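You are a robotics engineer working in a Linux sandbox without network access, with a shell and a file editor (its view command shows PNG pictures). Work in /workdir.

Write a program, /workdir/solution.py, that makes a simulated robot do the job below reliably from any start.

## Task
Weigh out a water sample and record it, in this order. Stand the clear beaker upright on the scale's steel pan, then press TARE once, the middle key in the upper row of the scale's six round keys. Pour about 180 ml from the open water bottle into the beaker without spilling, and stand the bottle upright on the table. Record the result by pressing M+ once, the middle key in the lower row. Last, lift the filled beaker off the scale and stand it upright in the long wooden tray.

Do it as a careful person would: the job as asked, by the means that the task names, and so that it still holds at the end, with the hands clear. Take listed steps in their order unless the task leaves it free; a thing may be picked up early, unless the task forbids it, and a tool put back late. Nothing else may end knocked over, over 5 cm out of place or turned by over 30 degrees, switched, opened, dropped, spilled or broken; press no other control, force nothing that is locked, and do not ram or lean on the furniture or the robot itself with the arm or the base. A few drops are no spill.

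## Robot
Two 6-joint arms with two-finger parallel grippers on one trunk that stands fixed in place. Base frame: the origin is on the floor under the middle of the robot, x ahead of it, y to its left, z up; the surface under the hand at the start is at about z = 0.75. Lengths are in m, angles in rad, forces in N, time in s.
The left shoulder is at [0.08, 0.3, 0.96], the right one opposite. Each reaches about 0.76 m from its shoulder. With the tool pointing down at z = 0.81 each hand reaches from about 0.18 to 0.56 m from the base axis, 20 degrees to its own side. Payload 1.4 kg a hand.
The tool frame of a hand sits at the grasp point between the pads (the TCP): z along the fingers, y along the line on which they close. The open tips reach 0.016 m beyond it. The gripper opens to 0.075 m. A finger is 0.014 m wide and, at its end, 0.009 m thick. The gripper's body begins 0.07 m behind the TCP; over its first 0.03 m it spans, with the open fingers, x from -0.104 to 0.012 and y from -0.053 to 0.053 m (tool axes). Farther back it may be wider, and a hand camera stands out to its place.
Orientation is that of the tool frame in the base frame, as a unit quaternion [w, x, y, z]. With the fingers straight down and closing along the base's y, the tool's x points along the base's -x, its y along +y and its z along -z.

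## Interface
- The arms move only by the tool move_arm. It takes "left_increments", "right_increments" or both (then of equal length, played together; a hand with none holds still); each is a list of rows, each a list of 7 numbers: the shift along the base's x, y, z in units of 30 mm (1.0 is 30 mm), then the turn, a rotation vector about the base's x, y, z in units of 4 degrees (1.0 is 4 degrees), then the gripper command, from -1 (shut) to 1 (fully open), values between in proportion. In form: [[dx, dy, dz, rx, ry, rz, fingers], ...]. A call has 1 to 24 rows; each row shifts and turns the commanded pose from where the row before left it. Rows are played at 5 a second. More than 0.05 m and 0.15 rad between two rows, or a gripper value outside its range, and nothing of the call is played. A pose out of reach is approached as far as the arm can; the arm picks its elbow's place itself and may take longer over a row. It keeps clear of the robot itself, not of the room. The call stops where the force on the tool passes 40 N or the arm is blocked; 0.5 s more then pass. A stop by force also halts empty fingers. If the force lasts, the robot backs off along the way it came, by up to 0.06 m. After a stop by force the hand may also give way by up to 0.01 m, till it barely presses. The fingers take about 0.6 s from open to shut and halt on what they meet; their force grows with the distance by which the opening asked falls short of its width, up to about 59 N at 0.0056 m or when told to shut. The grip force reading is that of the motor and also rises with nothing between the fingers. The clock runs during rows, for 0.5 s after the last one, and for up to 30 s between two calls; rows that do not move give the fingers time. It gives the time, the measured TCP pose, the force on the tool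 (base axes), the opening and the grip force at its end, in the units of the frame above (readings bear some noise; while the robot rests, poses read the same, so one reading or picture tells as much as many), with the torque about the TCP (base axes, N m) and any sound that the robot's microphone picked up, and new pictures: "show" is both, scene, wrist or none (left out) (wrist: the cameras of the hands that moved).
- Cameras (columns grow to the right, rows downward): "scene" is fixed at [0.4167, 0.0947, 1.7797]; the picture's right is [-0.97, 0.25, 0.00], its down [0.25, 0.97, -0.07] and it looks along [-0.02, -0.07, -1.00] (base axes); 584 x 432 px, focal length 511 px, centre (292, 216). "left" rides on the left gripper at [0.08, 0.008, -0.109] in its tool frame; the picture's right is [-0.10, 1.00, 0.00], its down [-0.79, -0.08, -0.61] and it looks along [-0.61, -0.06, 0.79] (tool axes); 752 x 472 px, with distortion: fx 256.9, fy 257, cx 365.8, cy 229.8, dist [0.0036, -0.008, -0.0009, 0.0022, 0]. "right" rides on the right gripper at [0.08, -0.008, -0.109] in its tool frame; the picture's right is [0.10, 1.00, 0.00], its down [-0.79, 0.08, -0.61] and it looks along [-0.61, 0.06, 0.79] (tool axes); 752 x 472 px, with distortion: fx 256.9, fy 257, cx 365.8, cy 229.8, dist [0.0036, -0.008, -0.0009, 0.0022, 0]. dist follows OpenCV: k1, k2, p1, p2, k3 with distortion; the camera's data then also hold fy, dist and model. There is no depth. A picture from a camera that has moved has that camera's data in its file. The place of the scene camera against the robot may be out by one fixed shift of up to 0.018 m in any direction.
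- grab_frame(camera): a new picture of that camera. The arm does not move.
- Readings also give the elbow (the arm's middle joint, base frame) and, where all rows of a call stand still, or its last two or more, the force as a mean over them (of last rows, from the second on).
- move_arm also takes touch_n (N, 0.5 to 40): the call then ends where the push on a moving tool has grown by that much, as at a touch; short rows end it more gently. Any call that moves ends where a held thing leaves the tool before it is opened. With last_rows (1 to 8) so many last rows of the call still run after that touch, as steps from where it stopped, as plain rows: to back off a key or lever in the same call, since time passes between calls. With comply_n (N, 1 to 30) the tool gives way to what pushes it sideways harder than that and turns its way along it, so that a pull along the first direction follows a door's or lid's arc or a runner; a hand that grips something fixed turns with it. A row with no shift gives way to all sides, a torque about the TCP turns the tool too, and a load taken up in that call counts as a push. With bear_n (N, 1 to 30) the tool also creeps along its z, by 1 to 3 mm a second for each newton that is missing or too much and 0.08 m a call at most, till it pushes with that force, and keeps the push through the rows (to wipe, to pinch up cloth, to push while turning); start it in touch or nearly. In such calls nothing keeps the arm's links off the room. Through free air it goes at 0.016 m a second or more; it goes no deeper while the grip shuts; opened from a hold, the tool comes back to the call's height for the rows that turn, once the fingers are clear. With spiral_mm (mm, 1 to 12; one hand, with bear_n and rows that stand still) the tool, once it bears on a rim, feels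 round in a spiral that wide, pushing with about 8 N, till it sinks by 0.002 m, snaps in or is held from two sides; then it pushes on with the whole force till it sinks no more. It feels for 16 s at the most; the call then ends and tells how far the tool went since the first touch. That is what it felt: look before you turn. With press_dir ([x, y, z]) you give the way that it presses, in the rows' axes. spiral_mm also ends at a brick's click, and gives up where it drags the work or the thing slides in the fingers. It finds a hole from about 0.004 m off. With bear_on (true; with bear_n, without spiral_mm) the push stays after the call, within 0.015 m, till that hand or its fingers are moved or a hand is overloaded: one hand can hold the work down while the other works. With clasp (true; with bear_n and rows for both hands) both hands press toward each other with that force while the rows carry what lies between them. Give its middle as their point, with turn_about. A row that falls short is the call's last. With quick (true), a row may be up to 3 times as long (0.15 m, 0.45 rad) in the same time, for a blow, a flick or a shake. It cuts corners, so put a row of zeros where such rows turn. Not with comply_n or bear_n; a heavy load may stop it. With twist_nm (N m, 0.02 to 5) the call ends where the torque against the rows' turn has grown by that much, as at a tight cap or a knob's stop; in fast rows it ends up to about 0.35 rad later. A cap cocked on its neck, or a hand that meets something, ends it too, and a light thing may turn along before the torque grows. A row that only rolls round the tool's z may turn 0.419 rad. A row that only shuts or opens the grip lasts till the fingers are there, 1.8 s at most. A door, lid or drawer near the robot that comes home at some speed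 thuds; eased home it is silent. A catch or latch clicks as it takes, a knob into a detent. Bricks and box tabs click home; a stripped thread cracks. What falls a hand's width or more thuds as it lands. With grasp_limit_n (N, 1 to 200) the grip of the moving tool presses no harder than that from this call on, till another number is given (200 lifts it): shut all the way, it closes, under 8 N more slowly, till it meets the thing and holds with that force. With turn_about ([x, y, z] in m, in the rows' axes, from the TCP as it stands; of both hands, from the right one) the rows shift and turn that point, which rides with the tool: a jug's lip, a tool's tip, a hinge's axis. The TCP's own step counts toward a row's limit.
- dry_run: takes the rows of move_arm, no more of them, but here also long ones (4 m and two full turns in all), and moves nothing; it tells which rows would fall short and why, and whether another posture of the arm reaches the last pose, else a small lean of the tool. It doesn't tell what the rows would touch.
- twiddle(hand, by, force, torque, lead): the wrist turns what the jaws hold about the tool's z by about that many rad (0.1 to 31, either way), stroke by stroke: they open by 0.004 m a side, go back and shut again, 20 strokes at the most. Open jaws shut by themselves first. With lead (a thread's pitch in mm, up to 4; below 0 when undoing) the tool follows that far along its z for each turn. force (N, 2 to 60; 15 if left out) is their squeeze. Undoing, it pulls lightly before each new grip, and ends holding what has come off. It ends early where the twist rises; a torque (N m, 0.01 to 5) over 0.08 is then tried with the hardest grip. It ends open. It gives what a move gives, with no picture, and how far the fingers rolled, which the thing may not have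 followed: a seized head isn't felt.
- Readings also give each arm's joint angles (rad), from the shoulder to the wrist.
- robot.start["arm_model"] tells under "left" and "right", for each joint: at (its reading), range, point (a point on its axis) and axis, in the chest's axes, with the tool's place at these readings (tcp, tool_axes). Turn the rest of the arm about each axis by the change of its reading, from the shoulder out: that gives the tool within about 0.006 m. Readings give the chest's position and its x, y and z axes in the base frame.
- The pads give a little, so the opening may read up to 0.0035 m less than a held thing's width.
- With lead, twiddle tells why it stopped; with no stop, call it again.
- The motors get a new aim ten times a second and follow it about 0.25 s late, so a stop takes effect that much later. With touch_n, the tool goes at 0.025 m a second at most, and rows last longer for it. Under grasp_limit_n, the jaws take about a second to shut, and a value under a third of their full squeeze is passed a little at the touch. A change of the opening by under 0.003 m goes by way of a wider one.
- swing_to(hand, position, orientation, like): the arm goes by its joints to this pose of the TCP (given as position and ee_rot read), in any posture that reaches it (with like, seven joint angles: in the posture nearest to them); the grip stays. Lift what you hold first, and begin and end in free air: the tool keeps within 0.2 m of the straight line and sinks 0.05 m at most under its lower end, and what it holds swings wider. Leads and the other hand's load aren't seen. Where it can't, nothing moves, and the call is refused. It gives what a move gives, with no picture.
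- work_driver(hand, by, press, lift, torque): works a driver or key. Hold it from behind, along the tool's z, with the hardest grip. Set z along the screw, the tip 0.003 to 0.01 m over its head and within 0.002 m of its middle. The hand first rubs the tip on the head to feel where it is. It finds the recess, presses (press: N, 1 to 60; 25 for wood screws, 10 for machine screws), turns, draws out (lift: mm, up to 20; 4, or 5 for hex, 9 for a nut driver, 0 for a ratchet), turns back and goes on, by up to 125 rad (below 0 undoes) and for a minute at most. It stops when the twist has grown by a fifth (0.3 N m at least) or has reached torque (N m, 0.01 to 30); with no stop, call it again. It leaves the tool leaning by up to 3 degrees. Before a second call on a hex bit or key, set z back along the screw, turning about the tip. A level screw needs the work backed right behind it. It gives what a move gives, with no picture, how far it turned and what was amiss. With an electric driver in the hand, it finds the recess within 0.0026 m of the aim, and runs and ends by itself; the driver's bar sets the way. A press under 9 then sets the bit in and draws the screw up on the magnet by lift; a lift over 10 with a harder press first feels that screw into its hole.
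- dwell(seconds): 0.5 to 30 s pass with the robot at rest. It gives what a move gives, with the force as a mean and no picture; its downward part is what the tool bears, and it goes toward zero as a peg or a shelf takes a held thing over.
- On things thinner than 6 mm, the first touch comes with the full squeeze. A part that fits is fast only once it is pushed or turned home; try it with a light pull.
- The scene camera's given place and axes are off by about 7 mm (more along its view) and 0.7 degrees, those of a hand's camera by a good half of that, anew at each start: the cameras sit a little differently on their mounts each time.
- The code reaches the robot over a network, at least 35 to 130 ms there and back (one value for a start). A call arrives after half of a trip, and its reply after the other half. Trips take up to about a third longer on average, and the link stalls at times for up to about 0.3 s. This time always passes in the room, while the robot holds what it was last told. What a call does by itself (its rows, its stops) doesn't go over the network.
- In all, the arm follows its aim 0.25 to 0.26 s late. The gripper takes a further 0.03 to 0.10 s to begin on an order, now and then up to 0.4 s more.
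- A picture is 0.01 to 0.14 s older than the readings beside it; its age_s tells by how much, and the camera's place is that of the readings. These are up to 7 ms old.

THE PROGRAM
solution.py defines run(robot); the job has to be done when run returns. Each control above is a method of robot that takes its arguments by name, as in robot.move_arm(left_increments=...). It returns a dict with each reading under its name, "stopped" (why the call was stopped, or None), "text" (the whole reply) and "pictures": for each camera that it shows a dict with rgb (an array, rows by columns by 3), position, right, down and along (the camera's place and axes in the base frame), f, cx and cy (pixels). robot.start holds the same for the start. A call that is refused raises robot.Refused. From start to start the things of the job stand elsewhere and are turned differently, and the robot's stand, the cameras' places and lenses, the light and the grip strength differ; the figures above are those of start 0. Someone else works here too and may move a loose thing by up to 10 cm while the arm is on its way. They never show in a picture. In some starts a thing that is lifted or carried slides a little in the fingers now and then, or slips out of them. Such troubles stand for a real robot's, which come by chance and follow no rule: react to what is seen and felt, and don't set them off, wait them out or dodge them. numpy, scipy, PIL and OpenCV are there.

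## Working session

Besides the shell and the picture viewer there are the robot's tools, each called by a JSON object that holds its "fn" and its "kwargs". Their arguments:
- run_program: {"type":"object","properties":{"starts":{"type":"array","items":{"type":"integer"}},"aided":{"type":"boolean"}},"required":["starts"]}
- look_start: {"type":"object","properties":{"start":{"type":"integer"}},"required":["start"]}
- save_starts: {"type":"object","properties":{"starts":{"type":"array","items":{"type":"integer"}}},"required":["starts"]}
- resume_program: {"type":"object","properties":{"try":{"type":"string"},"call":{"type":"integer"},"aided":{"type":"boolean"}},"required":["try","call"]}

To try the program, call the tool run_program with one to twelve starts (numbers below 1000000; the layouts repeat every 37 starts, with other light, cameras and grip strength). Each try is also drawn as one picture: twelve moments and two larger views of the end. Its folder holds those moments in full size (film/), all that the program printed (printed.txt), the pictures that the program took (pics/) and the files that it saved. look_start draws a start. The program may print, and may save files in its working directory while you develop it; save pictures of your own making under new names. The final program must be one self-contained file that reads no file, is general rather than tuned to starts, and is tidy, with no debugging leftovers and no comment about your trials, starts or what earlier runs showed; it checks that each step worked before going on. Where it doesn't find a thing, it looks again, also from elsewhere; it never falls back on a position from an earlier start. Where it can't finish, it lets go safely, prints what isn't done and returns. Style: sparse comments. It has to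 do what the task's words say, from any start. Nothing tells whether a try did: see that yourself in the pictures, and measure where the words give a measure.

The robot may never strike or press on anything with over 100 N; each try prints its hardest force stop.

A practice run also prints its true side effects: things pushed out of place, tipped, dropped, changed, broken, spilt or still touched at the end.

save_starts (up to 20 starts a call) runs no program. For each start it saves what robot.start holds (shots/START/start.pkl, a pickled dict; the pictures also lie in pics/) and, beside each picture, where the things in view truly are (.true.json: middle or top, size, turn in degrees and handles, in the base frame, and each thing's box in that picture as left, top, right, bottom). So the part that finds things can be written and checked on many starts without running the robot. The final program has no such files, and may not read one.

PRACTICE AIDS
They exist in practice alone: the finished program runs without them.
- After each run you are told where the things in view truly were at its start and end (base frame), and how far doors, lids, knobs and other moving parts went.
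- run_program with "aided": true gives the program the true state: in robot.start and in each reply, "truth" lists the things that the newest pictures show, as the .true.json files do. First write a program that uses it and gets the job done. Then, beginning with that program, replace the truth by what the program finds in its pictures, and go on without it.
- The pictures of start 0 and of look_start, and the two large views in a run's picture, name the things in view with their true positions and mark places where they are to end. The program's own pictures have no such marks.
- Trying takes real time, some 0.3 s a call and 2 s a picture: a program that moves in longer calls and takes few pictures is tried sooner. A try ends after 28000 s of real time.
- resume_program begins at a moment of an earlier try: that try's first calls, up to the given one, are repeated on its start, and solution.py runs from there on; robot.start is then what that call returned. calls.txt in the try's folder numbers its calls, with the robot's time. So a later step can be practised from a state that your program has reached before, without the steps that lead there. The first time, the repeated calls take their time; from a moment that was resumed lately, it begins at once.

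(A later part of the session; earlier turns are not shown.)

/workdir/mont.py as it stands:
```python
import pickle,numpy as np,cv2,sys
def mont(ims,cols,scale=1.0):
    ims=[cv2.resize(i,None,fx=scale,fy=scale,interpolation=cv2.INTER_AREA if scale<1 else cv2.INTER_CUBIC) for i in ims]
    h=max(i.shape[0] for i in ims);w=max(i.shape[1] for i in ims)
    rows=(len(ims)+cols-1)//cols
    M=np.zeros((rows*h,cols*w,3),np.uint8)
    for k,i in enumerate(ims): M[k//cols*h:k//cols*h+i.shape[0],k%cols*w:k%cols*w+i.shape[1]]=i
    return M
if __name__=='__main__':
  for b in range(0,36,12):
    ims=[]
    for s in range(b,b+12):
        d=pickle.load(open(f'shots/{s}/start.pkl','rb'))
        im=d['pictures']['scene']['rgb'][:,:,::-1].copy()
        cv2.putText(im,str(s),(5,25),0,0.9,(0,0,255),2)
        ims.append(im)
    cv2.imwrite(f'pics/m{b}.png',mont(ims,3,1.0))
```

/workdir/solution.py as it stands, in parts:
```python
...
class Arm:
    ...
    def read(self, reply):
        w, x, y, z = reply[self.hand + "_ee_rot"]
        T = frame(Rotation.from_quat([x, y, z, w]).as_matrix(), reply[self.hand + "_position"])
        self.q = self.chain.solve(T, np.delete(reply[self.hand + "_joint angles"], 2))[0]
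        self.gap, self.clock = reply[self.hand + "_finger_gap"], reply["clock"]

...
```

View /workdir/runs/029_start111/film.png

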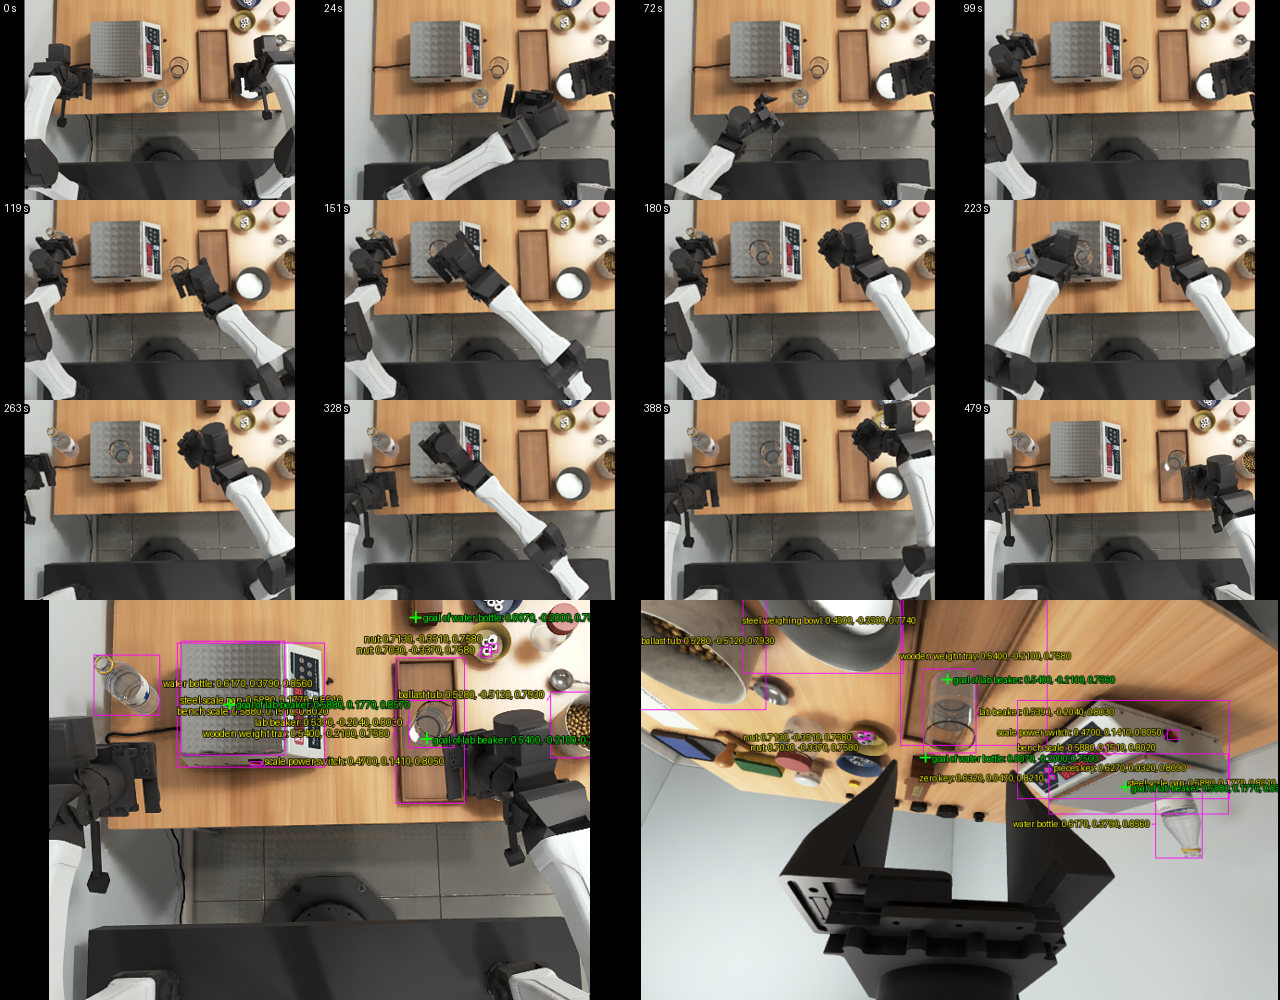

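```bash
cd /workdir; cat dev/src/90_job.py | grep -v '#dbg' | sed -n 1,420p
```

```text
# Places in the scale's level axes, from the TARE key; those of a hand come with heading and lift.
PAN, PAN_HALF = np.array([-0.062, 0.129, 0.037]), np.array([0.107, 0.096])
PARK, WALL = np.array([-0.032, 0.33, -0.07]), np.array([0, 0.405, 0])
SIGHTS = {"right": [(-0.13, -0.23, 55, 35), (-0.2, -0.12, 45, 30), (-0.2, -0.16, 5, 30), (-0.25, -0.36, 15, 20)],
          "left": [(-0.26, -0.05, 15, 35), (-0.3, -0.16, -10, 40), (-0.25, -0.11, -20, 35), (-0.28, -0.04, -35, 25),
                   (-0.29, 0.22, 0, 25)]}
DISPLAY_SIGHTS = [(-0.125, -0.115, 50, 50), (-0.16, -0.09, 35, 50), (-0.11, -0.14, 60, 45)]
TRAY_SIGHTS = [(-0.22, -0.2, -20, 20), (-0.25, -0.32, 15, 20)]
TRAY_WATCH = (-0.22, 0.04, -55, 30)

ABOVE_ALL = TABLE + 0.265
PRESS_POINT = np.array([0.0055, 0.006, 0.015])  # The corner of the shut fingers that meets a key first.
PRESS_TURNS = outline([(70, 55, 0), (40, 70, -35), (46, 80, -40)], 6)  # From the steepest to the farthest reaching.
SAMPLE, SHORTFALL, GRAM = 180, 7, 0.00981
POUR_AXIS, POUR_SPIN = 12, 50
ATTEMPTS = 6
CLEAR_MATCH, FAINT_MATCH = 0.33, 0.25  # A faint match counts only just where the thing is expected.


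class Thing:
    """A round thing, and the stages of a hand's way to it: distance, height over the grip and lift."""

    def __init__(self, name, matcher, tracker, width, weight, squeeze, stages):
        self.name, self.matcher, self.tracker = name, matcher, tracker
        self.width, self.weight, self.squeeze, self.stages = width, weight, squeeze, stages
        self.place = self.heading = self.in_hand = self.first_hold = None

    def held_at(self, base, heading):
        return frame(turn(Z * rad(heading)), base) @ inv(self.in_hand)


def grip_at(base, heading, lift, height):
    return aim(base + 0.003 * level(heading) + height * Z, heading, lift)


def heading_of(T):
    return bearing(T[:3, 1]) - 90


def lift_of(T):
    return np.degrees(np.arccos(-T[2, 2]))


def lifts_near(wanted):
    return sorted(range(10, 81, 5), key=lambda lift: abs(lift - wanted))


class Job:
    def __init__(self, robot):
        self.robot = robot
        self.left, self.right = Arm(robot, "left"), Arm(robot, "right")
        self.scale = Scale((self.left, self.right))
        self.beaker = Thing("beaker", beaker_match, None, 0.0694, 1.0, 25,
                            [(0.13, 0.145, 30), (0.075, 0.065, 45), (0.07, 0.012, 90), (0.05, 0.004, 90)])
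        self.bottle = Thing("bottle", bottle_match, track_label, 0.06, 4.3, 30,
                            [(0.16, 0.177, 40), (0.14, 0.112, 55), (0.09, 0.052, 65), (0.052, 0.01, 90)])
        self.display, self.tared = None, False
        self.grams = self.tilt = 0

    # Looking

    @property
    def floor(self):
        return self.scale.at(PARK)[2]

    def hover(self, arm, place, heading, lift):
        arm.travel(arm.pick([aim(place, heading, near)] for near in lifts_near(lift))[0])

    def look_from(self, arm, x, y, heading, lift, height=ABOVE_ALL):
        self.hover(arm, (*self.scale.at((x, y, 0))[:2], height), self.scale.heading + heading, lift)
        return arm.look()

    def rest(self, arm):
        self.hover(arm, (0.38, arm.shoulder[1], ABOVE_ALL), 0, 20)

    def calibrate(self, view):
        if view.arm.tips is None:
            tips = find_fingertips(view)
            view.arm.tips = None if tips is None else (view, tips)
        return self.scale.see(view)

    def tour(self, arm):
        views = []
        for sight in SIGHTS[arm.hand]:
            views.append(self.look_from(arm, *sight))
            self.calibrate(views[-1])
        return views

    def survey(self):
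        for arm in self.scale.arms:
            arm.travel(aim((*arm.pose[:2, 3], ABOVE_ALL), 0, 20))
        for x, y, heading in ((0.45, -0.2, 50), (0.42, -0.1, 25), (0.5, -0.25, 70), (0.42, -0.25, 5), (0.42, -0.25, -30)):
            self.hover(self.right, (x, y, ABOVE_ALL), heading, 35)
            views = [self.right.look()]
            if self.calibrate(views[0]) is not None:
                break
        else:
            raise Failed("the scale was not found")
        views += self.tour(self.right)
        views += self.tour(self.left)
        self.left.wall = self.scale.at(WALL)[1]
        self.search(self.bottle, views)
        self.search(self.beaker, views)

    def search(self, thing, views):
        """Look for a thing all over the table and the pan."""
        table = np.r_[self.scale.at((-0.06, -0.02, 0))[:2], self.floor]
        found = [locate(thing.matcher, views, *area) for area in ((table, (0.27, 0.42)), (self.scale.at(PAN), PAN_HALF))]
        thing.place, match = max(found, key=lambda f: f[1])

    def follow_up(self, thing, view, reach):
        """Find a thing again near its last place; gives how far it is from there."""
        place, match = locate(thing.matcher, [view], thing.place, (reach, reach))
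        moved = norm(place - thing.place)
        if match < np.interp(moved, (0.004, 0.01), (FAINT_MATCH, CLEAR_MATCH)):
            raise Setback(f"the {thing.name} is not where it was")
        thing.place = place
        return moved

    def watch(self):
        """Turn the right camera on the display and the pan."""
        self.right.grip = -1
        for sight in DISPLAY_SIGHTS:
            self.display = self.scale.see(self.look_from(self.right, *sight, ABOVE_ALL - 0.03))
            if self.display is not None:
                return
        raise Setback("the scale's panel cannot be seen")

    def reading(self):
        grams = read_display(self.right.look(), self.display)
        return read_display(self.right.look(), self.display) if grams is None else grams

    def weigh(self):
        """The display's reading, once it is steady."""
        last = None
        for _ in range(8):
            grams = self.reading()
            if None not in (grams, last) and abs(grams - last) <= 1:
                return grams
            last = grams
            self.robot.dwell(seconds=0.6)
        raise Setback("the display cannot be read")

    def on_pan(self, place):
        return np.all(np.abs(place - self.scale.at(PAN)) < (*PAN_HALF - BEAKER_RADIUS, 0.02))

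    def beaker_moved(self):
        """Check the beaker's place on the pan; where the hand left it is kept as the finer figure."""
        left_at = self.beaker.place
        moved = self.follow_up(self.beaker, self.right.look(), 0.12) > 0.022
        self.beaker.place = np.r_[(self.beaker.place if moved else left_at)[:2], self.scale.at(PAN)[2]]
        return moved

    # Handling

    def stage(self, arm, grip, heading, distance, rise, lift):
        """A tool frame on the way to a grip from which the camera sees the thing's base."""
        def plans():
            for near in lifts_near(lift):
                eye = apply(aim((rise + 0.06) * Z, 0, near), arm.mount[:3, 3])
                away = max(distance, eye[0] + eye[2] * np.tan(rad(near + 1)))
                yield [aim(grip + rise * Z - away * level(heading), heading, near)]
        return arm.pick(plans(), 0.08)[0]

    def grasp(self, arm, thing, plans, first_stage=0):
        """Go to a thing in stages, looking at each, and close the fingers on it."""
        arm.grip, number = 1.0, first_stage
        for _ in range(3 * len(thing.stages)):
            if number <= max(first_stage, 2):
                target = arm.pick(plans(thing.place), 0.15)[0]
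                heading, lift, height = heading_of(target), lift_of(target), target[2, 3] - thing.place[2]
            distance, rise, flattest = thing.stages[number]
            stage = self.stage(arm, thing.place + height * Z, heading, distance, rise, min(flattest, lift))
            close = number >= 2
            arm.move(stage, 0.07 if close else 0.16)
            moved = self.follow_up(thing, arm.look(), 0.016 if close else 0.12)
            if close and moved > 0.019:
                raise Setback(f"the {thing.name} has moved")
            number += moved < 0.03
            if number == len(thing.stages):
                break
        else:
            raise Setback(f"the {thing.name} keeps moving")
        target, ahead = grip_at(thing.place, heading, lift, height), level(heading)
        arm.move(shifted(target, -0.038 * ahead), 0.04)
        arm.point_at(apply(target, 0.01 * Z), 0.01 * Z, ahead, 0.002)
        arm.shift(ahead * (ahead @ (target[:3, 3] - arm.pose[:3, 3])), 0.04)
        arm.fingers(-1, thing.squeeze)
        if abs(arm.gap - thing.width) > 0.0052:
            raise Setback(f"the fingers did not close round the {thing.name}")
        across = arm.pose[:3, 1]
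        thing.place, thing.heading = thing.place - across * (across @ (thing.place - arm.pose[:3, 3])), heading
        thing.in_hand = inv(arm.pose) @ frame(turn(Z * rad(heading)), thing.place)
        thing.first_hold = (arm.look(), thing.in_hand) if thing.tracker else None
        arm.held, arm.point = thing, apply(thing.in_hand, 0.8 * height * Z)

    def check_hold(self, arm):
        """Check that the thing is still in the fingers, and follow small slides."""
        thing = arm.held
        slipped = abs(arm.gap - thing.width) > 0.0052
        if thing.tracker and not slipped:
            in_hand, match = thing.tracker(arm.look(), *thing.first_hold)
            thing.in_hand = in_hand if match > 0.5 else thing.in_hand
            slipped = match <= 0.5 or norm(apart(thing.first_hold[1], in_hand)[:3]) > 0.022
        if slipped:
            raise Setback(f"the {thing.name} has slipped")

    def lift(self, arm, weight):
        thing = arm.held
        arm.move(thing.held_at(thing.place + 0.025 * Z, thing.heading), 0.03, force=weight * Z)
        self.check_hold(arm)

    def carry(self, arm, base, heading=None):
        target = arm.held.held_at(base, bearing(base - arm.shoulder) if heading is None else heading)
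        arm.move(target, 0.05 + 0.1 * norm(apart(arm.planned, target)[:2]))
        self.check_hold(arm)

    def over_pan(self, place):
        return np.r_[place[:2], self.scale.at(PAN)[2] + 0.035]

    def drawn_in(self, place):
        """Over a place at carrying height, but nearer where the right arm would be stretched."""
        away = (place - self.right.shoulder) * [1, 1, 0]
        return self.over_pan(place - away * max(0, 1 - 0.67 / norm(away)))

    def set_down(self, arm, base):
        """Lower the held thing until its weight is off the arm, and open the fingers."""
        thing, heading = arm.held, heading_of(arm.planned)
        arm.move(thing.held_at(base + 0.02 * Z, heading), 0.06)
        arm.move(thing.held_at(base - 0.002 * Z, heading), 0.02)
        arm.follow([arm.goal] * 8, force=-1.2 * Z)
        thing.place = np.r_[(arm.pose @ thing.in_hand)[:2, 3], base[2]]
        arm.relax()
        arm.fingers(1)
        arm.held = None

    def withdraw(self, arm):
        T = arm.planned
        back = -level(heading_of(T))
        if T[2, 3] < ABOVE_ALL - 0.02:
            arm.shift(0.045 * back + 0.025 * Z, 0.05)
            self.hover(arm, (*(T[:3, 3] + 0.08 * back)[:2], ABOVE_ALL), heading_of(T), 50)

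    def inspect(self, arm, thing):
        """Check from above that a thing stands where it was left; gives the picture."""
        arm.travel(self.stage(arm, thing.place + 0.08 * Z, heading_of(arm.planned), *thing.stages[0]))
        view = arm.look()
        self.follow_up(thing, view, 0.12)
        return view

    def let_go(self, arm):
        """Stand a held thing back in its place, open the hand and draw it clear."""
        thing = arm.held
        arm.follow([arm.goal], rest=5)
        if thing:
            base = (arm.pose @ thing.in_hand)[:3, 3]
            if arm.gap > 0.02:
                if norm((base - thing.place)[:2]) > 0.02:
                    arm.move(thing.held_at(self.over_pan(base), heading_of(arm.planned)), 0.08)
                    arm.move(thing.held_at(self.over_pan(thing.place), thing.heading), 0.08)
                self.set_down(arm, thing.place)
            else:
                on_pan = np.r_[base[:2], self.scale.at(PAN)[2]]
                thing.place, arm.held = on_pan if self.on_pan(on_pan) else np.r_[base[:2], self.floor], None
                arm.shift(0.04 * Z, 0.05, force=np.zeros(3))
        arm.relax()
        if arm.gap > 0.02:
            arm.fingers(1)
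        self.withdraw(arm)

    def persist(self, step, arm, thing):
        """Do a step; after a setback free the hand and begin again, from the second time on with a new search."""
        for attempt in range(ATTEMPTS):
            try:
                if attempt:
                    self.let_go(arm)
                    other = self.left if arm is self.right else self.right
                    if other.held is None:
                        self.rest(other)
                if attempt > 1 and thing:
                    self.search(thing, self.tour(arm))
                return step()
            except Setback as setback:
                print(f"Setback: {setback}.")
        raise Failed("it went wrong too often")

    # The steps

    def bottle_plans(self, lifts):
        def plans(place):
            for lift in lifts:
                for heading in (0, -15, -30, -45, -60):
                    before = aim(place + 0.1 * Z - 0.1 * level(heading), heading, lift - 5)
                    yield [grip_at(place, heading, lift, 0.088), before]
        return plans

    def beaker_plans(self, goal):
        def plans(place):
            # The camera hangs below the hand, so flat grips are taken higher and only where the reach calls for them.
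            far = norm((place - self.right.shoulder)[:2]) > 0.72
            for lift, height in [(78, 0.082)] if far else [(55, 0.075), (60, 0.075), (65, 0.075), (71, 0.082)]:
                yield [grip_at(base, bearing(base - self.right.shoulder), lift, height)
                       for base in (place, self.drawn_in(place), goal, self.over_pan(goal))]
        return plans

    def park_bottle(self):
        bottle = self.bottle
        bottle.place, bottle.heading = self.scale.at(PARK), self.scale.heading
        self.carry(self.left, self.over_pan(bottle.place), bottle.heading)
        self.set_down(self.left, bottle.place)

    def clear_way(self):
        """Move the bottle from before the scale to its side, and hold it there ready for pouring."""
        arm, bottle, first_stage = self.left, self.bottle, 0
        if bottle.place[1] < self.scale.at(PARK)[1] - 0.06:
            self.grasp(arm, bottle, self.bottle_plans((70, 65, 75)))
            self.lift(arm, bottle.weight - self.grams * GRAM)
            self.carry(arm, self.over_pan(bottle.place), bottle.heading)
            self.park_bottle()
            first_stage = len(bottle.stages) - 1
        self.grasp(arm, bottle, self.bottle_plans((70, 75)), first_stage)

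    def load_scale(self):
        """Stand the beaker on the pan unless it is there, and check that the scale bears it."""
        arm, beaker = self.right, self.beaker
        if not self.on_pan(beaker.place):
            far = norm((self.scale.at(PAN) - arm.shoulder)[:2]) > 0.71
            spot = self.scale.at(PAN - ((0.056, 0.046, 0) if far else (0.04, 0.035, 0)))
            self.grasp(arm, beaker, self.beaker_plans(spot))
            self.lift(arm, beaker.weight + self.grams * GRAM)
            self.carry(arm, self.drawn_in(beaker.place))
            self.carry(arm, self.over_pan(spot))
            self.set_down(arm, spot)
            self.withdraw(arm)
        self.watch()
        self.beaker_moved()
        grams = self.weigh()
        if not self.on_pan(beaker.place) or grams < (-5 if self.tared else 20):
            raise Setback("the beaker does not stand on the pan")
        self.grams = grams if self.tared else 0

    def fingertip(self, key):
        """The panel's frame as the right camera sees it, and the fingertip's place from a key in its axes."""
        panel = self.scale.see(self.right.look())
        if panel is None:
            raise Setback("the keys cannot be seen")
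        return panel, apply(inv(panel), apply(self.right.pose, PRESS_POINT)) - on_panel(key)

    def push(self, key, lead):
        """Steer the fingertip onto a key and push until it clicks; gives how far it drifted on the last stretch."""
        arm, normal = self.right, self.scale.panel[:3, 2]
        for gap in (0.017, 0.011, 0.011, 0.011, 0.011, 0.011):
            panel, off = self.fingertip(key)
            if arm.clicks or (norm((off - lead)[:2]) < 0.0018 and off[2] < 0.015):
                break
            if abs(off[2] - gap) > 0.003:
                arm.shift((gap - off[2]) * normal, 0.02)
            arm.point_at(apply(panel, on_panel(key) + lead), PRESS_POINT, normal, 0.001)
        else:
            raise Setback("the fingertip did not come to rest over the key")
        if not arm.clicks:
            arm.shift((KEY_HEIGHT + 0.0015 - off[2]) * normal, 0.008)
        if not arm.clicks:
            off = self.fingertip(key)[1]
        for force in (2.5, 4, 6):
            if not arm.clicks and norm(off[:2]) < 0.0045:
                arm.shift(-0.002 * normal, 0.008, force=-force * normal)
        return (off - lead) * [1, 1, 0]

    def on_key(self, key):
        """A tool frame with the fingertip on a key."""
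        place, normal = apply(self.scale.panel, on_panel(key)), self.scale.panel[:3, 2]
        turns = [aim(place, self.scale.heading + heading, lift, roll) for heading, lift, roll in PRESS_TURNS]
        plans = ([shifted(T, gap * normal - T[:3, :3] @ PRESS_POINT) for gap in (0, 0.04)] for T in turns)
        return self.right.pick(plans, 0.18)[0]

    def press(self, key):
        """Press a key once; tells whether it clicked."""
        arm, normal, lead = self.right, self.scale.panel[:3, 2], 0.0015 * X
        T = self.on_key(key)
        clear = shifted(T, 0.07 * normal - 0.02 * T[:3, 2])
        arm.grip, arm.point, arm.clicks = -1, PRESS_POINT, 0
        arm.travel(clear)
        for _ in range(ATTEMPTS):
            try:
                arm.move(shifted(self.on_key(key), 0.03 * normal))
                lead = -0.6 * self.push(key, lead)
            except Setback as setback:
                print(f"Setback: {setback}.")
            with suppress(Setback):
                arm.shift(0.025 * normal, 0.08, force=np.zeros(3))
                arm.move(clear)
            if arm.clicks:
                break
        return arm.clicks > 0

    def tare(self):
        self.tared = self.tared or self.press(TARE)
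        self.watch()
        self.tared = abs(self.weigh()) <= 1
        if not self.tared:
            raise Setback("the display did not go to zero")

    def pour_pose(self, beaker, tilt):
        """The left tool's frame with the bottle's lip over the beaker and the hand above the bottle."""
        axis = self.scale.heading + POUR_AXIS
        R = turn(level(axis) * rad(tilt)) @ turn(Z * rad(axis))
        over = np.interp(tilt, (45, 60, 70, 80), (0.1, 0.064, 0.048, 0.035))
        lip = beaker + (BEAKER_HEIGHT + over) * Z + 0.002 * level(axis + 90)
        base = lip - R @ [0, -MOUTH_RADIUS, BOTTLE_HEIGHT]
        return frame(R @ turn(Z * rad(-POUR_SPIN)), base) @ inv(self.bottle.in_hand)

    def tip(self, beaker, tilt, rate):
        start, self.tilt = self.tilt, tilt
        rows = max(1, round(5 * abs(tilt - start) / rate))
        self.left.point = apply(self.bottle.in_hand, (0, 0, 0.072 + 0.025 * (tilt / 90) ** 3))
        self.left.trace([self.pour_pose(beaker, start + s * (tilt - start)) for s in eased(rows)], rest=0,
                        force=(self.bottle.weight - self.grams * GRAM) * Z)

    def start_flow(self, beaker):
```

```bash
cd /workdir; grep -v '#dbg' dev/src/90_job.py | sed -n 420,600p; echo ------; grep -l "did not go to zero" runs/*/printed.txt; echo "runs with Done:"; grep -l "^Done" runs/*/printed.txt | wc -l; ls runs/029_start111/pics | grep png | tail -32 | tr '\n' ' '; cat show.py
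```

```text
    def start_flow(self, beaker):
        """Tip the bottle in steps, checking it and the beaker before each, until the display rises."""
        before = self.grams
        while self.grams < before + 2:
            if self.tilt > 100:
                raise Failed("no more water comes")
            self.check_hold(self.left)
            if self.beaker_moved():
                raise Setback("the beaker has moved")
            self.tip(beaker, self.tilt + np.clip(0.03 * (SAMPLE - self.grams), 0.4, 2.5), 8)
            self.grams = self.reading()
            if self.grams is None or self.grams < before - 3:
                self.grams = before
                raise Setback("the display does not show the sample")

    def fill(self, beaker):
        """Steer the flow by the display, ever slower, until what is under way completes the sample."""
        flow = 0
        while self.tilt < 105:
            seconds_left = (SAMPLE - self.grams) / max(flow, 0.1) - 0.35
            if seconds_left < 1:
                return time.sleep(max(seconds_left, 0))
            clock = self.left.clock
            self.tip(beaker, self.tilt + np.clip(0.01 * (SAMPLE - self.grams), 0.2, 0.8) - 0.01 * min(flow, 20), 10)
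            grams = self.reading()
            if grams is None or not -3 < grams - self.grams < 70:
                return
            flow += 0.7 * ((grams - self.grams) / (self.left.clock - clock) - flow)
            self.grams = grams

    def dispense(self):
        """Bring the lifted bottle over the beaker, pour until the display shows the sample and tip it back."""
        self.beaker_moved()
        beaker, self.tilt, onset = self.beaker.place, 45, 65
        self.left.move(self.pour_pose(beaker, self.tilt), 0.06)
        try:
            self.check_hold(self.left)
            while self.grams < SAMPLE - SHORTFALL:
                self.tip(beaker, onset, 8)
                self.start_flow(beaker)
                self.fill(beaker)
                onset = self.tilt - 1.5
                self.tip(beaker, self.tilt - 10, 25)
                self.grams = self.weigh()
        finally:
            self.tip(beaker, 45, 15)

    def pour(self):
        arm, bottle = self.left, self.bottle
        if self.grams < SAMPLE - SHORTFALL:
            if arm.held is None:
                self.clear_way()
            self.persist(self.load_scale, self.right, self.beaker)
            self.lift(arm, bottle.weight - self.grams * GRAM)
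            self.carry(arm, self.over_pan(bottle.place) + 0.005 * Z, bottle.heading)
            self.dispense()
            self.park_bottle()
            self.withdraw(arm)
        self.inspect(arm, bottle)
        self.persist(self.load_scale, self.right, self.beaker)
        if self.grams < SAMPLE - SHORTFALL - 2:
            raise Setback("the sample is short")

    def record(self):
        if not self.press(MEMORY_PLUS):
            raise Failed("M+ did not click")

    def see_tray(self, arm, sights):
        views = [self.look_from(arm, *sight) for sight in sights]
        tray = find_tray(views, np.r_[self.scale.at((-0.1, -0.25, 0))[:2], self.floor + TRAY_FLOOR], (0.2, 0.15))
        if tray is None:
            raise Setback("the tray cannot be seen")
        return tray

    def spot_in(self, tray):
        """The place nearest the tray's middle to which the held beaker can be brought."""
        arm, spots = self.right, apply(tray, np.outer((0, -0.04, 0.04, -0.08, 0.08), X))
        T = arm.pick(([self.beaker.held_at(spot, bearing(spot - arm.shoulder))] for spot in spots), 0.1)[0]
        return (T @ self.beaker.in_hand)[:3, 3]

    def unload_scale(self):
        """Take the beaker to the tray, while the left camera makes sure that the tray stays under it."""
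        arm, beaker = self.right, self.beaker
        arm.grip = 1.0
        tray = self.see_tray(arm, TRAY_SIGHTS)
        left_error = self.see_tray(self.left, [TRAY_WATCH])[:3, 3] - tray[:3, 3]
        if norm(left_error) > 0.04:
            raise Setback("the tray has moved")
        self.rest(self.left)
        self.grasp(arm, beaker, self.beaker_plans(tray[:3, 3]))
        self.lift(arm, beaker.weight + self.grams * GRAM)
        self.carry(arm, self.drawn_in(beaker.place))
        spot, heights = self.spot_in(tray), [0.135, 0.04]
        for _ in range(ATTEMPTS):
            self.carry(arm, spot + heights[0] * Z)
            tray = shifted(self.see_tray(self.left, [TRAY_WATCH]), -left_error)
            if np.any(np.abs(apply(inv(tray), spot)[:2]) > (0.09, 0.007)):
                spot = self.spot_in(tray)
            elif not (heights := heights[1:]):
                break
        else:
            raise Setback("the tray keeps moving")
        self.set_down(arm, spot)
        self.withdraw(arm)
        seen = find_tray([self.inspect(arm, beaker)], tray[:3, 3], (0.12, 0.12))
        if np.any(np.abs(apply(inv(tray if seen is None else seen), beaker.place)[:2]) > (0.11, 0.024)):
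            raise Setback("the beaker does not stand in the tray")
        self.rest(self.left)

    def steps(self):
        return [("find the things", self.survey, self.right, None),
                ("move the bottle aside", self.clear_way, self.left, self.bottle),
                ("stand the beaker on the pan", self.load_scale, self.right, self.beaker),
                ("press TARE", self.tare, self.right, None),
                ("pour the sample and stand the bottle on the table", self.pour, self.left, self.bottle),
                ("press M+", self.record, self.right, None),
                ("stand the beaker in the tray", self.unload_scale, self.right, self.beaker)]


def run(robot):
    job = Job(robot)
    steps = job.steps()
    for number, (_, *step) in enumerate(steps):
        try:
            job.persist(*step)
        except (Failed, robot.Refused) as reason:
            print(f"Stopped because {reason}. Not done: " + "; ".join(step[0] for step in steps[number:]) + ".")
            for arm in job.scale.arms:
                with suppress(Failed, robot.Refused):
                    job.let_go(arm)
            return
    print(f"Done: {job.grams} g of water weighed out and recorded.")
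------
runs/016_start45/printed.txt
runs/016_start48/printed.txt
runs/017_start45/printed.txt
runs/017_start48/printed.txt
runs with Done:
53
228_right.png 231_right.png 233_right.png 239_right.png 241_right.png 243_left.png 247_right.png 249_right.png 251_right.png 253_right.png 266_right.png 268_right.png 271_left.png 274_right.png 276_right.png 278_right.png 280_right.png 283_right.png 297_right.png 299_right.png 301_right.png 303_right.png 306_right.png 308_right.png 310_left.png 313_right.png 315_right.png 318_right.png 320_right.png 328_left.png 332_left.png 341_right.png import pickle,cv2,numpy as np,sys,glob
from mont import mont
run=(glob.glob(f'/workdir/runs/{sys.argv[1]}')+glob.glob(f'/workdir/runs/{sys.argv[1]}*'))[0];sel=sys.argv[2].split(',');cols=int(sys.argv[3]);sc=float(sys.argv[4])
crop=[int(x) for x in sys.argv[5].split(',')] if len(sys.argv)>5 else [0,472,0,752]
L=pickle.load(open(f'{run}/log.pkl','rb'));ims=[]
def hit(l):
    for s in sel:
        if '-' in s and s[0].isdigit():
            a,b=s.split('-')
            if int(a)<=l['n']<=int(b): return True
        elif s==str(l['n']) or s==l['tag']: return True
for l in L:
    if hit(l):
        im=(l['rgb'] if 'rgb' in l else cv2.imread(run+'/'+l['file']))[::-1,::-1,::-1][crop[0]:crop[1],crop[2]:crop[3]]
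        im=cv2.resize(im,None,fx=sc,fy=sc,interpolation=cv2.INTER_AREA if sc<1 else cv2.INTER_CUBIC)
        cv2.putText(im,f"{l['n']} {l['tag']}",(3,12),0,.4,(0,0,255),1);ims.append(im)
cv2.imwrite('/workdir/pics/a.png',mont(ims,cols,1))
```

```bash
cd /workdir; cat runs/016_start45/printed.txt | grep -v '^ ' | grep -i -n -E "zero|click|press|weigh|setback" | head -12; echo; cat runs/017_start48/printed.txt | grep -i -n -E "zero|click|weigh|setback" | head -12; python - <<'E'
import cv2,numpy as np
from mont import mont
ims=[]
for n in (253,266,268,283,297,299,318,320,341):
    import glob
    f=glob.glob(f'runs/029_start111/pics/{n}_right.png')[0]
    im=cv2.imread(f)[::-1,::-1].copy()
    im=cv2.resize(im,None,fx=.56,fy=.56,interpolation=cv2.INTER_AREA)
    cv2.putText(im,str(n),(3,14),0,.5,(0,0,255),1);ims.append(im)
cv2.imwrite('pics/a.png',mont(ims,3,1))
E
sed -n 215,262p runs/029_start111/calls.txt | tr '\n' ';'
```

```text
1:Setback: the display did not go to zero.
2:Setback: the display did not go to zero.
3:Setback: the display did not go to zero.
4:Setback: the display did not go to zero.
5:Setback: the display did not go to zero.
6:Setback: the display did not go to zero.
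7:Stopped because it went wrong too often. Not done: press TARE; pour the sample and stand the bottle on the table; press M+; stand the beaker in the tray.

1:Setback: the keys cannot be seen.
2:Setback: the display did not go to zero.
3:Setback: the display did not go to zero.
215 310.7 s move_arm;216 310.8 s grab_frame;217 313.9 s move_arm;218 314.0 s grab_frame;219 317.2 s move_arm;220 317.3 s grab_frame;221 319.1 s move_arm;222 319.2 s grab_frame;223 321.0 s move_arm;224 322.0 s move_arm;225 324.0 s move_arm;226 325.8 s move_arm;227 328.4 s move_arm;228 329.2 s swing_to;229 331.0 s move_arm;230 333.0 s move_arm;231 334.4 s move_arm;232 335.5 s move_arm;233 339.6 s move_arm;234 339.6 s grab_frame;235 342.1 s move_arm;236 342.1 s grab_frame;237 347.9 s move_arm;238 347.9 s grab_frame;239 352.5 s move_arm;240 356.3 s move_arm;241 356.4 s grab_frame;242 359.0 s move_arm;243 359.1 s grab_frame;244 362.0 s move_arm;245 362.0 s grab_frame;246 365.2 s move_arm;247 365.3 s grab_frame;248 367.2 s move_arm;249 367.2 s grab_frame;250 369.1 s move_arm;251 371.1 s move_arm;252 372.8 s move_arm;253 374.8 s move_arm;254 376.0 s move_arm;255 378.6 s move_arm;256 379.4 s swing_to;257 381.1 s move_arm;258 383.1 s move_arm;259 384.5 s move_arm;260 385.7 s move_arm;261 388.3 s move_arm;262 388.4 s grab_frame;
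```

View /workdir/pics/a.png

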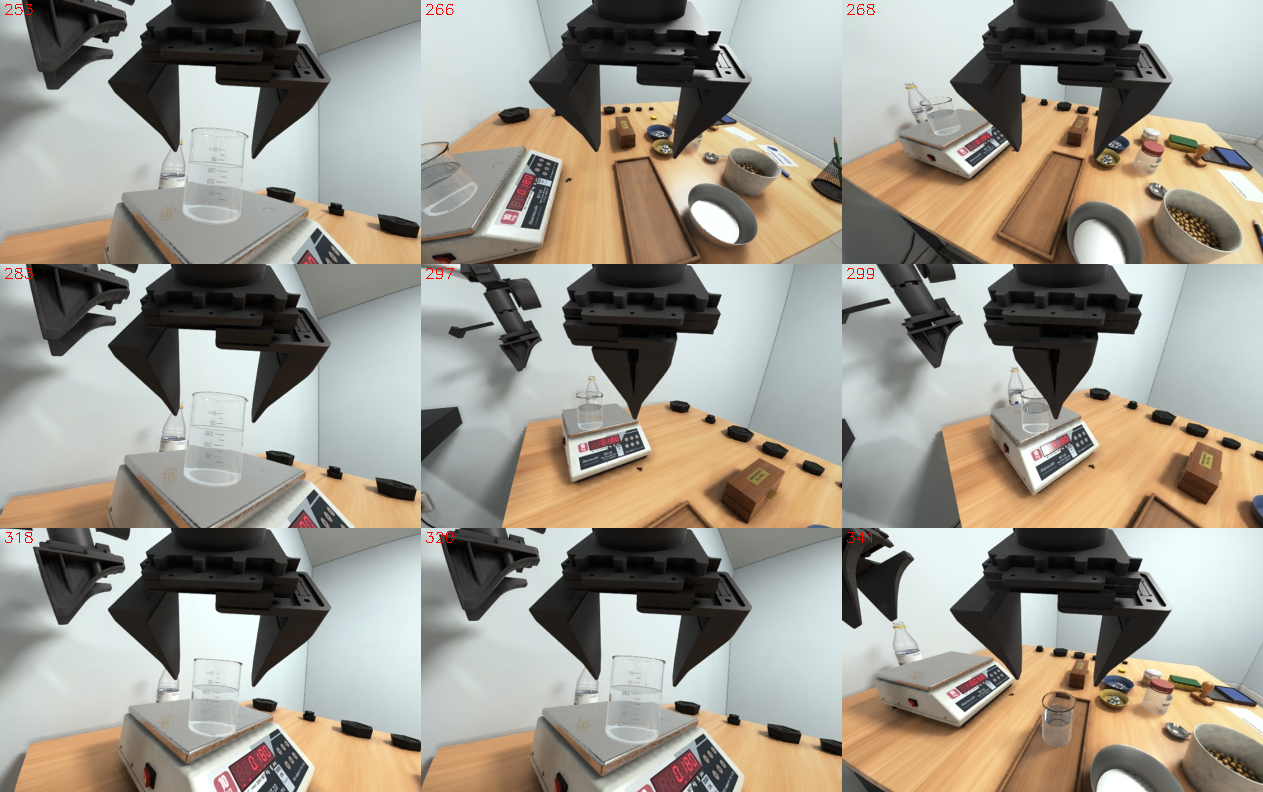

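```bash
cd /workdir; ls runs/016_start45 runs/017_start48 | head -30; python - <<'E'
import pickle,glob,os
for r in ('016_start45','016_start48','017_start45','017_start48'):
    for f in glob.glob(f'runs/{r}/*.pkl')+glob.glob(f'runs/{r}/*.txt'):
        b=open(f,'rb').read()
        print(r,os.path.basename(f),len(b),b.lower().count(b'click'))
E
grep -n -i "click" solution.py
```

```text
runs/016_start45:
calls.txt
film.png
printed.txt
solution.py

runs/017_start48:
calls.txt
film.png
joints.pkl
log.pkl
out.txt
printed.txt
solution.py
v001.png
v002.png
v003.png
v004.png
v005.png
v006.png
v007.png
v008.png
v009.png
v010.png
v011.png
v012.png
v013.png
v014.png
v015.png
v016.png
016_start45 calls.txt 15493 0
016_start45 printed.txt 400 0
016_start48 calls.txt 8145 0
016_start48 printed.txt 156 0
017_start45 joints.pkl 42245 0
017_start45 log.pkl 295241 0
017_start45 calls.txt 3967 0
017_start45 printed.txt 206 0
017_start45 out.txt 18906 14
017_start48 joints.pkl 41524 0
017_start48 log.pkl 279455 0
017_start48 calls.txt 3835 0
017_start48 printed.txt 240 0
017_start48 out.txt 18451 11
141:        self.held, self.clicks, self.wall = None, 0, np.inf
210:        self.clicks += sum(line.count("click") for line in reply["text"].splitlines() if "heard" in line)
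1143:        """Steer the fingertip onto a key and push until it clicks; gives how far it drifted on the last stretch."""
1147:            if arm.clicks or (norm((off - lead)[:2]) < 0.0018 and off[2] < 0.015):
1154:        if not arm.clicks:
1156:        if not arm.clicks:
1159:            if not arm.clicks and norm(off[:2]) < 0.0045:
1171:        """Press a key once; tells whether it clicked."""
1175:        arm.grip, arm.point, arm.clicks = -1, PRESS_POINT, 0
1186:            if arm.clicks:
1188:        return arm.clicks > 0
1278:            raise Failed("M+ did not click")
```

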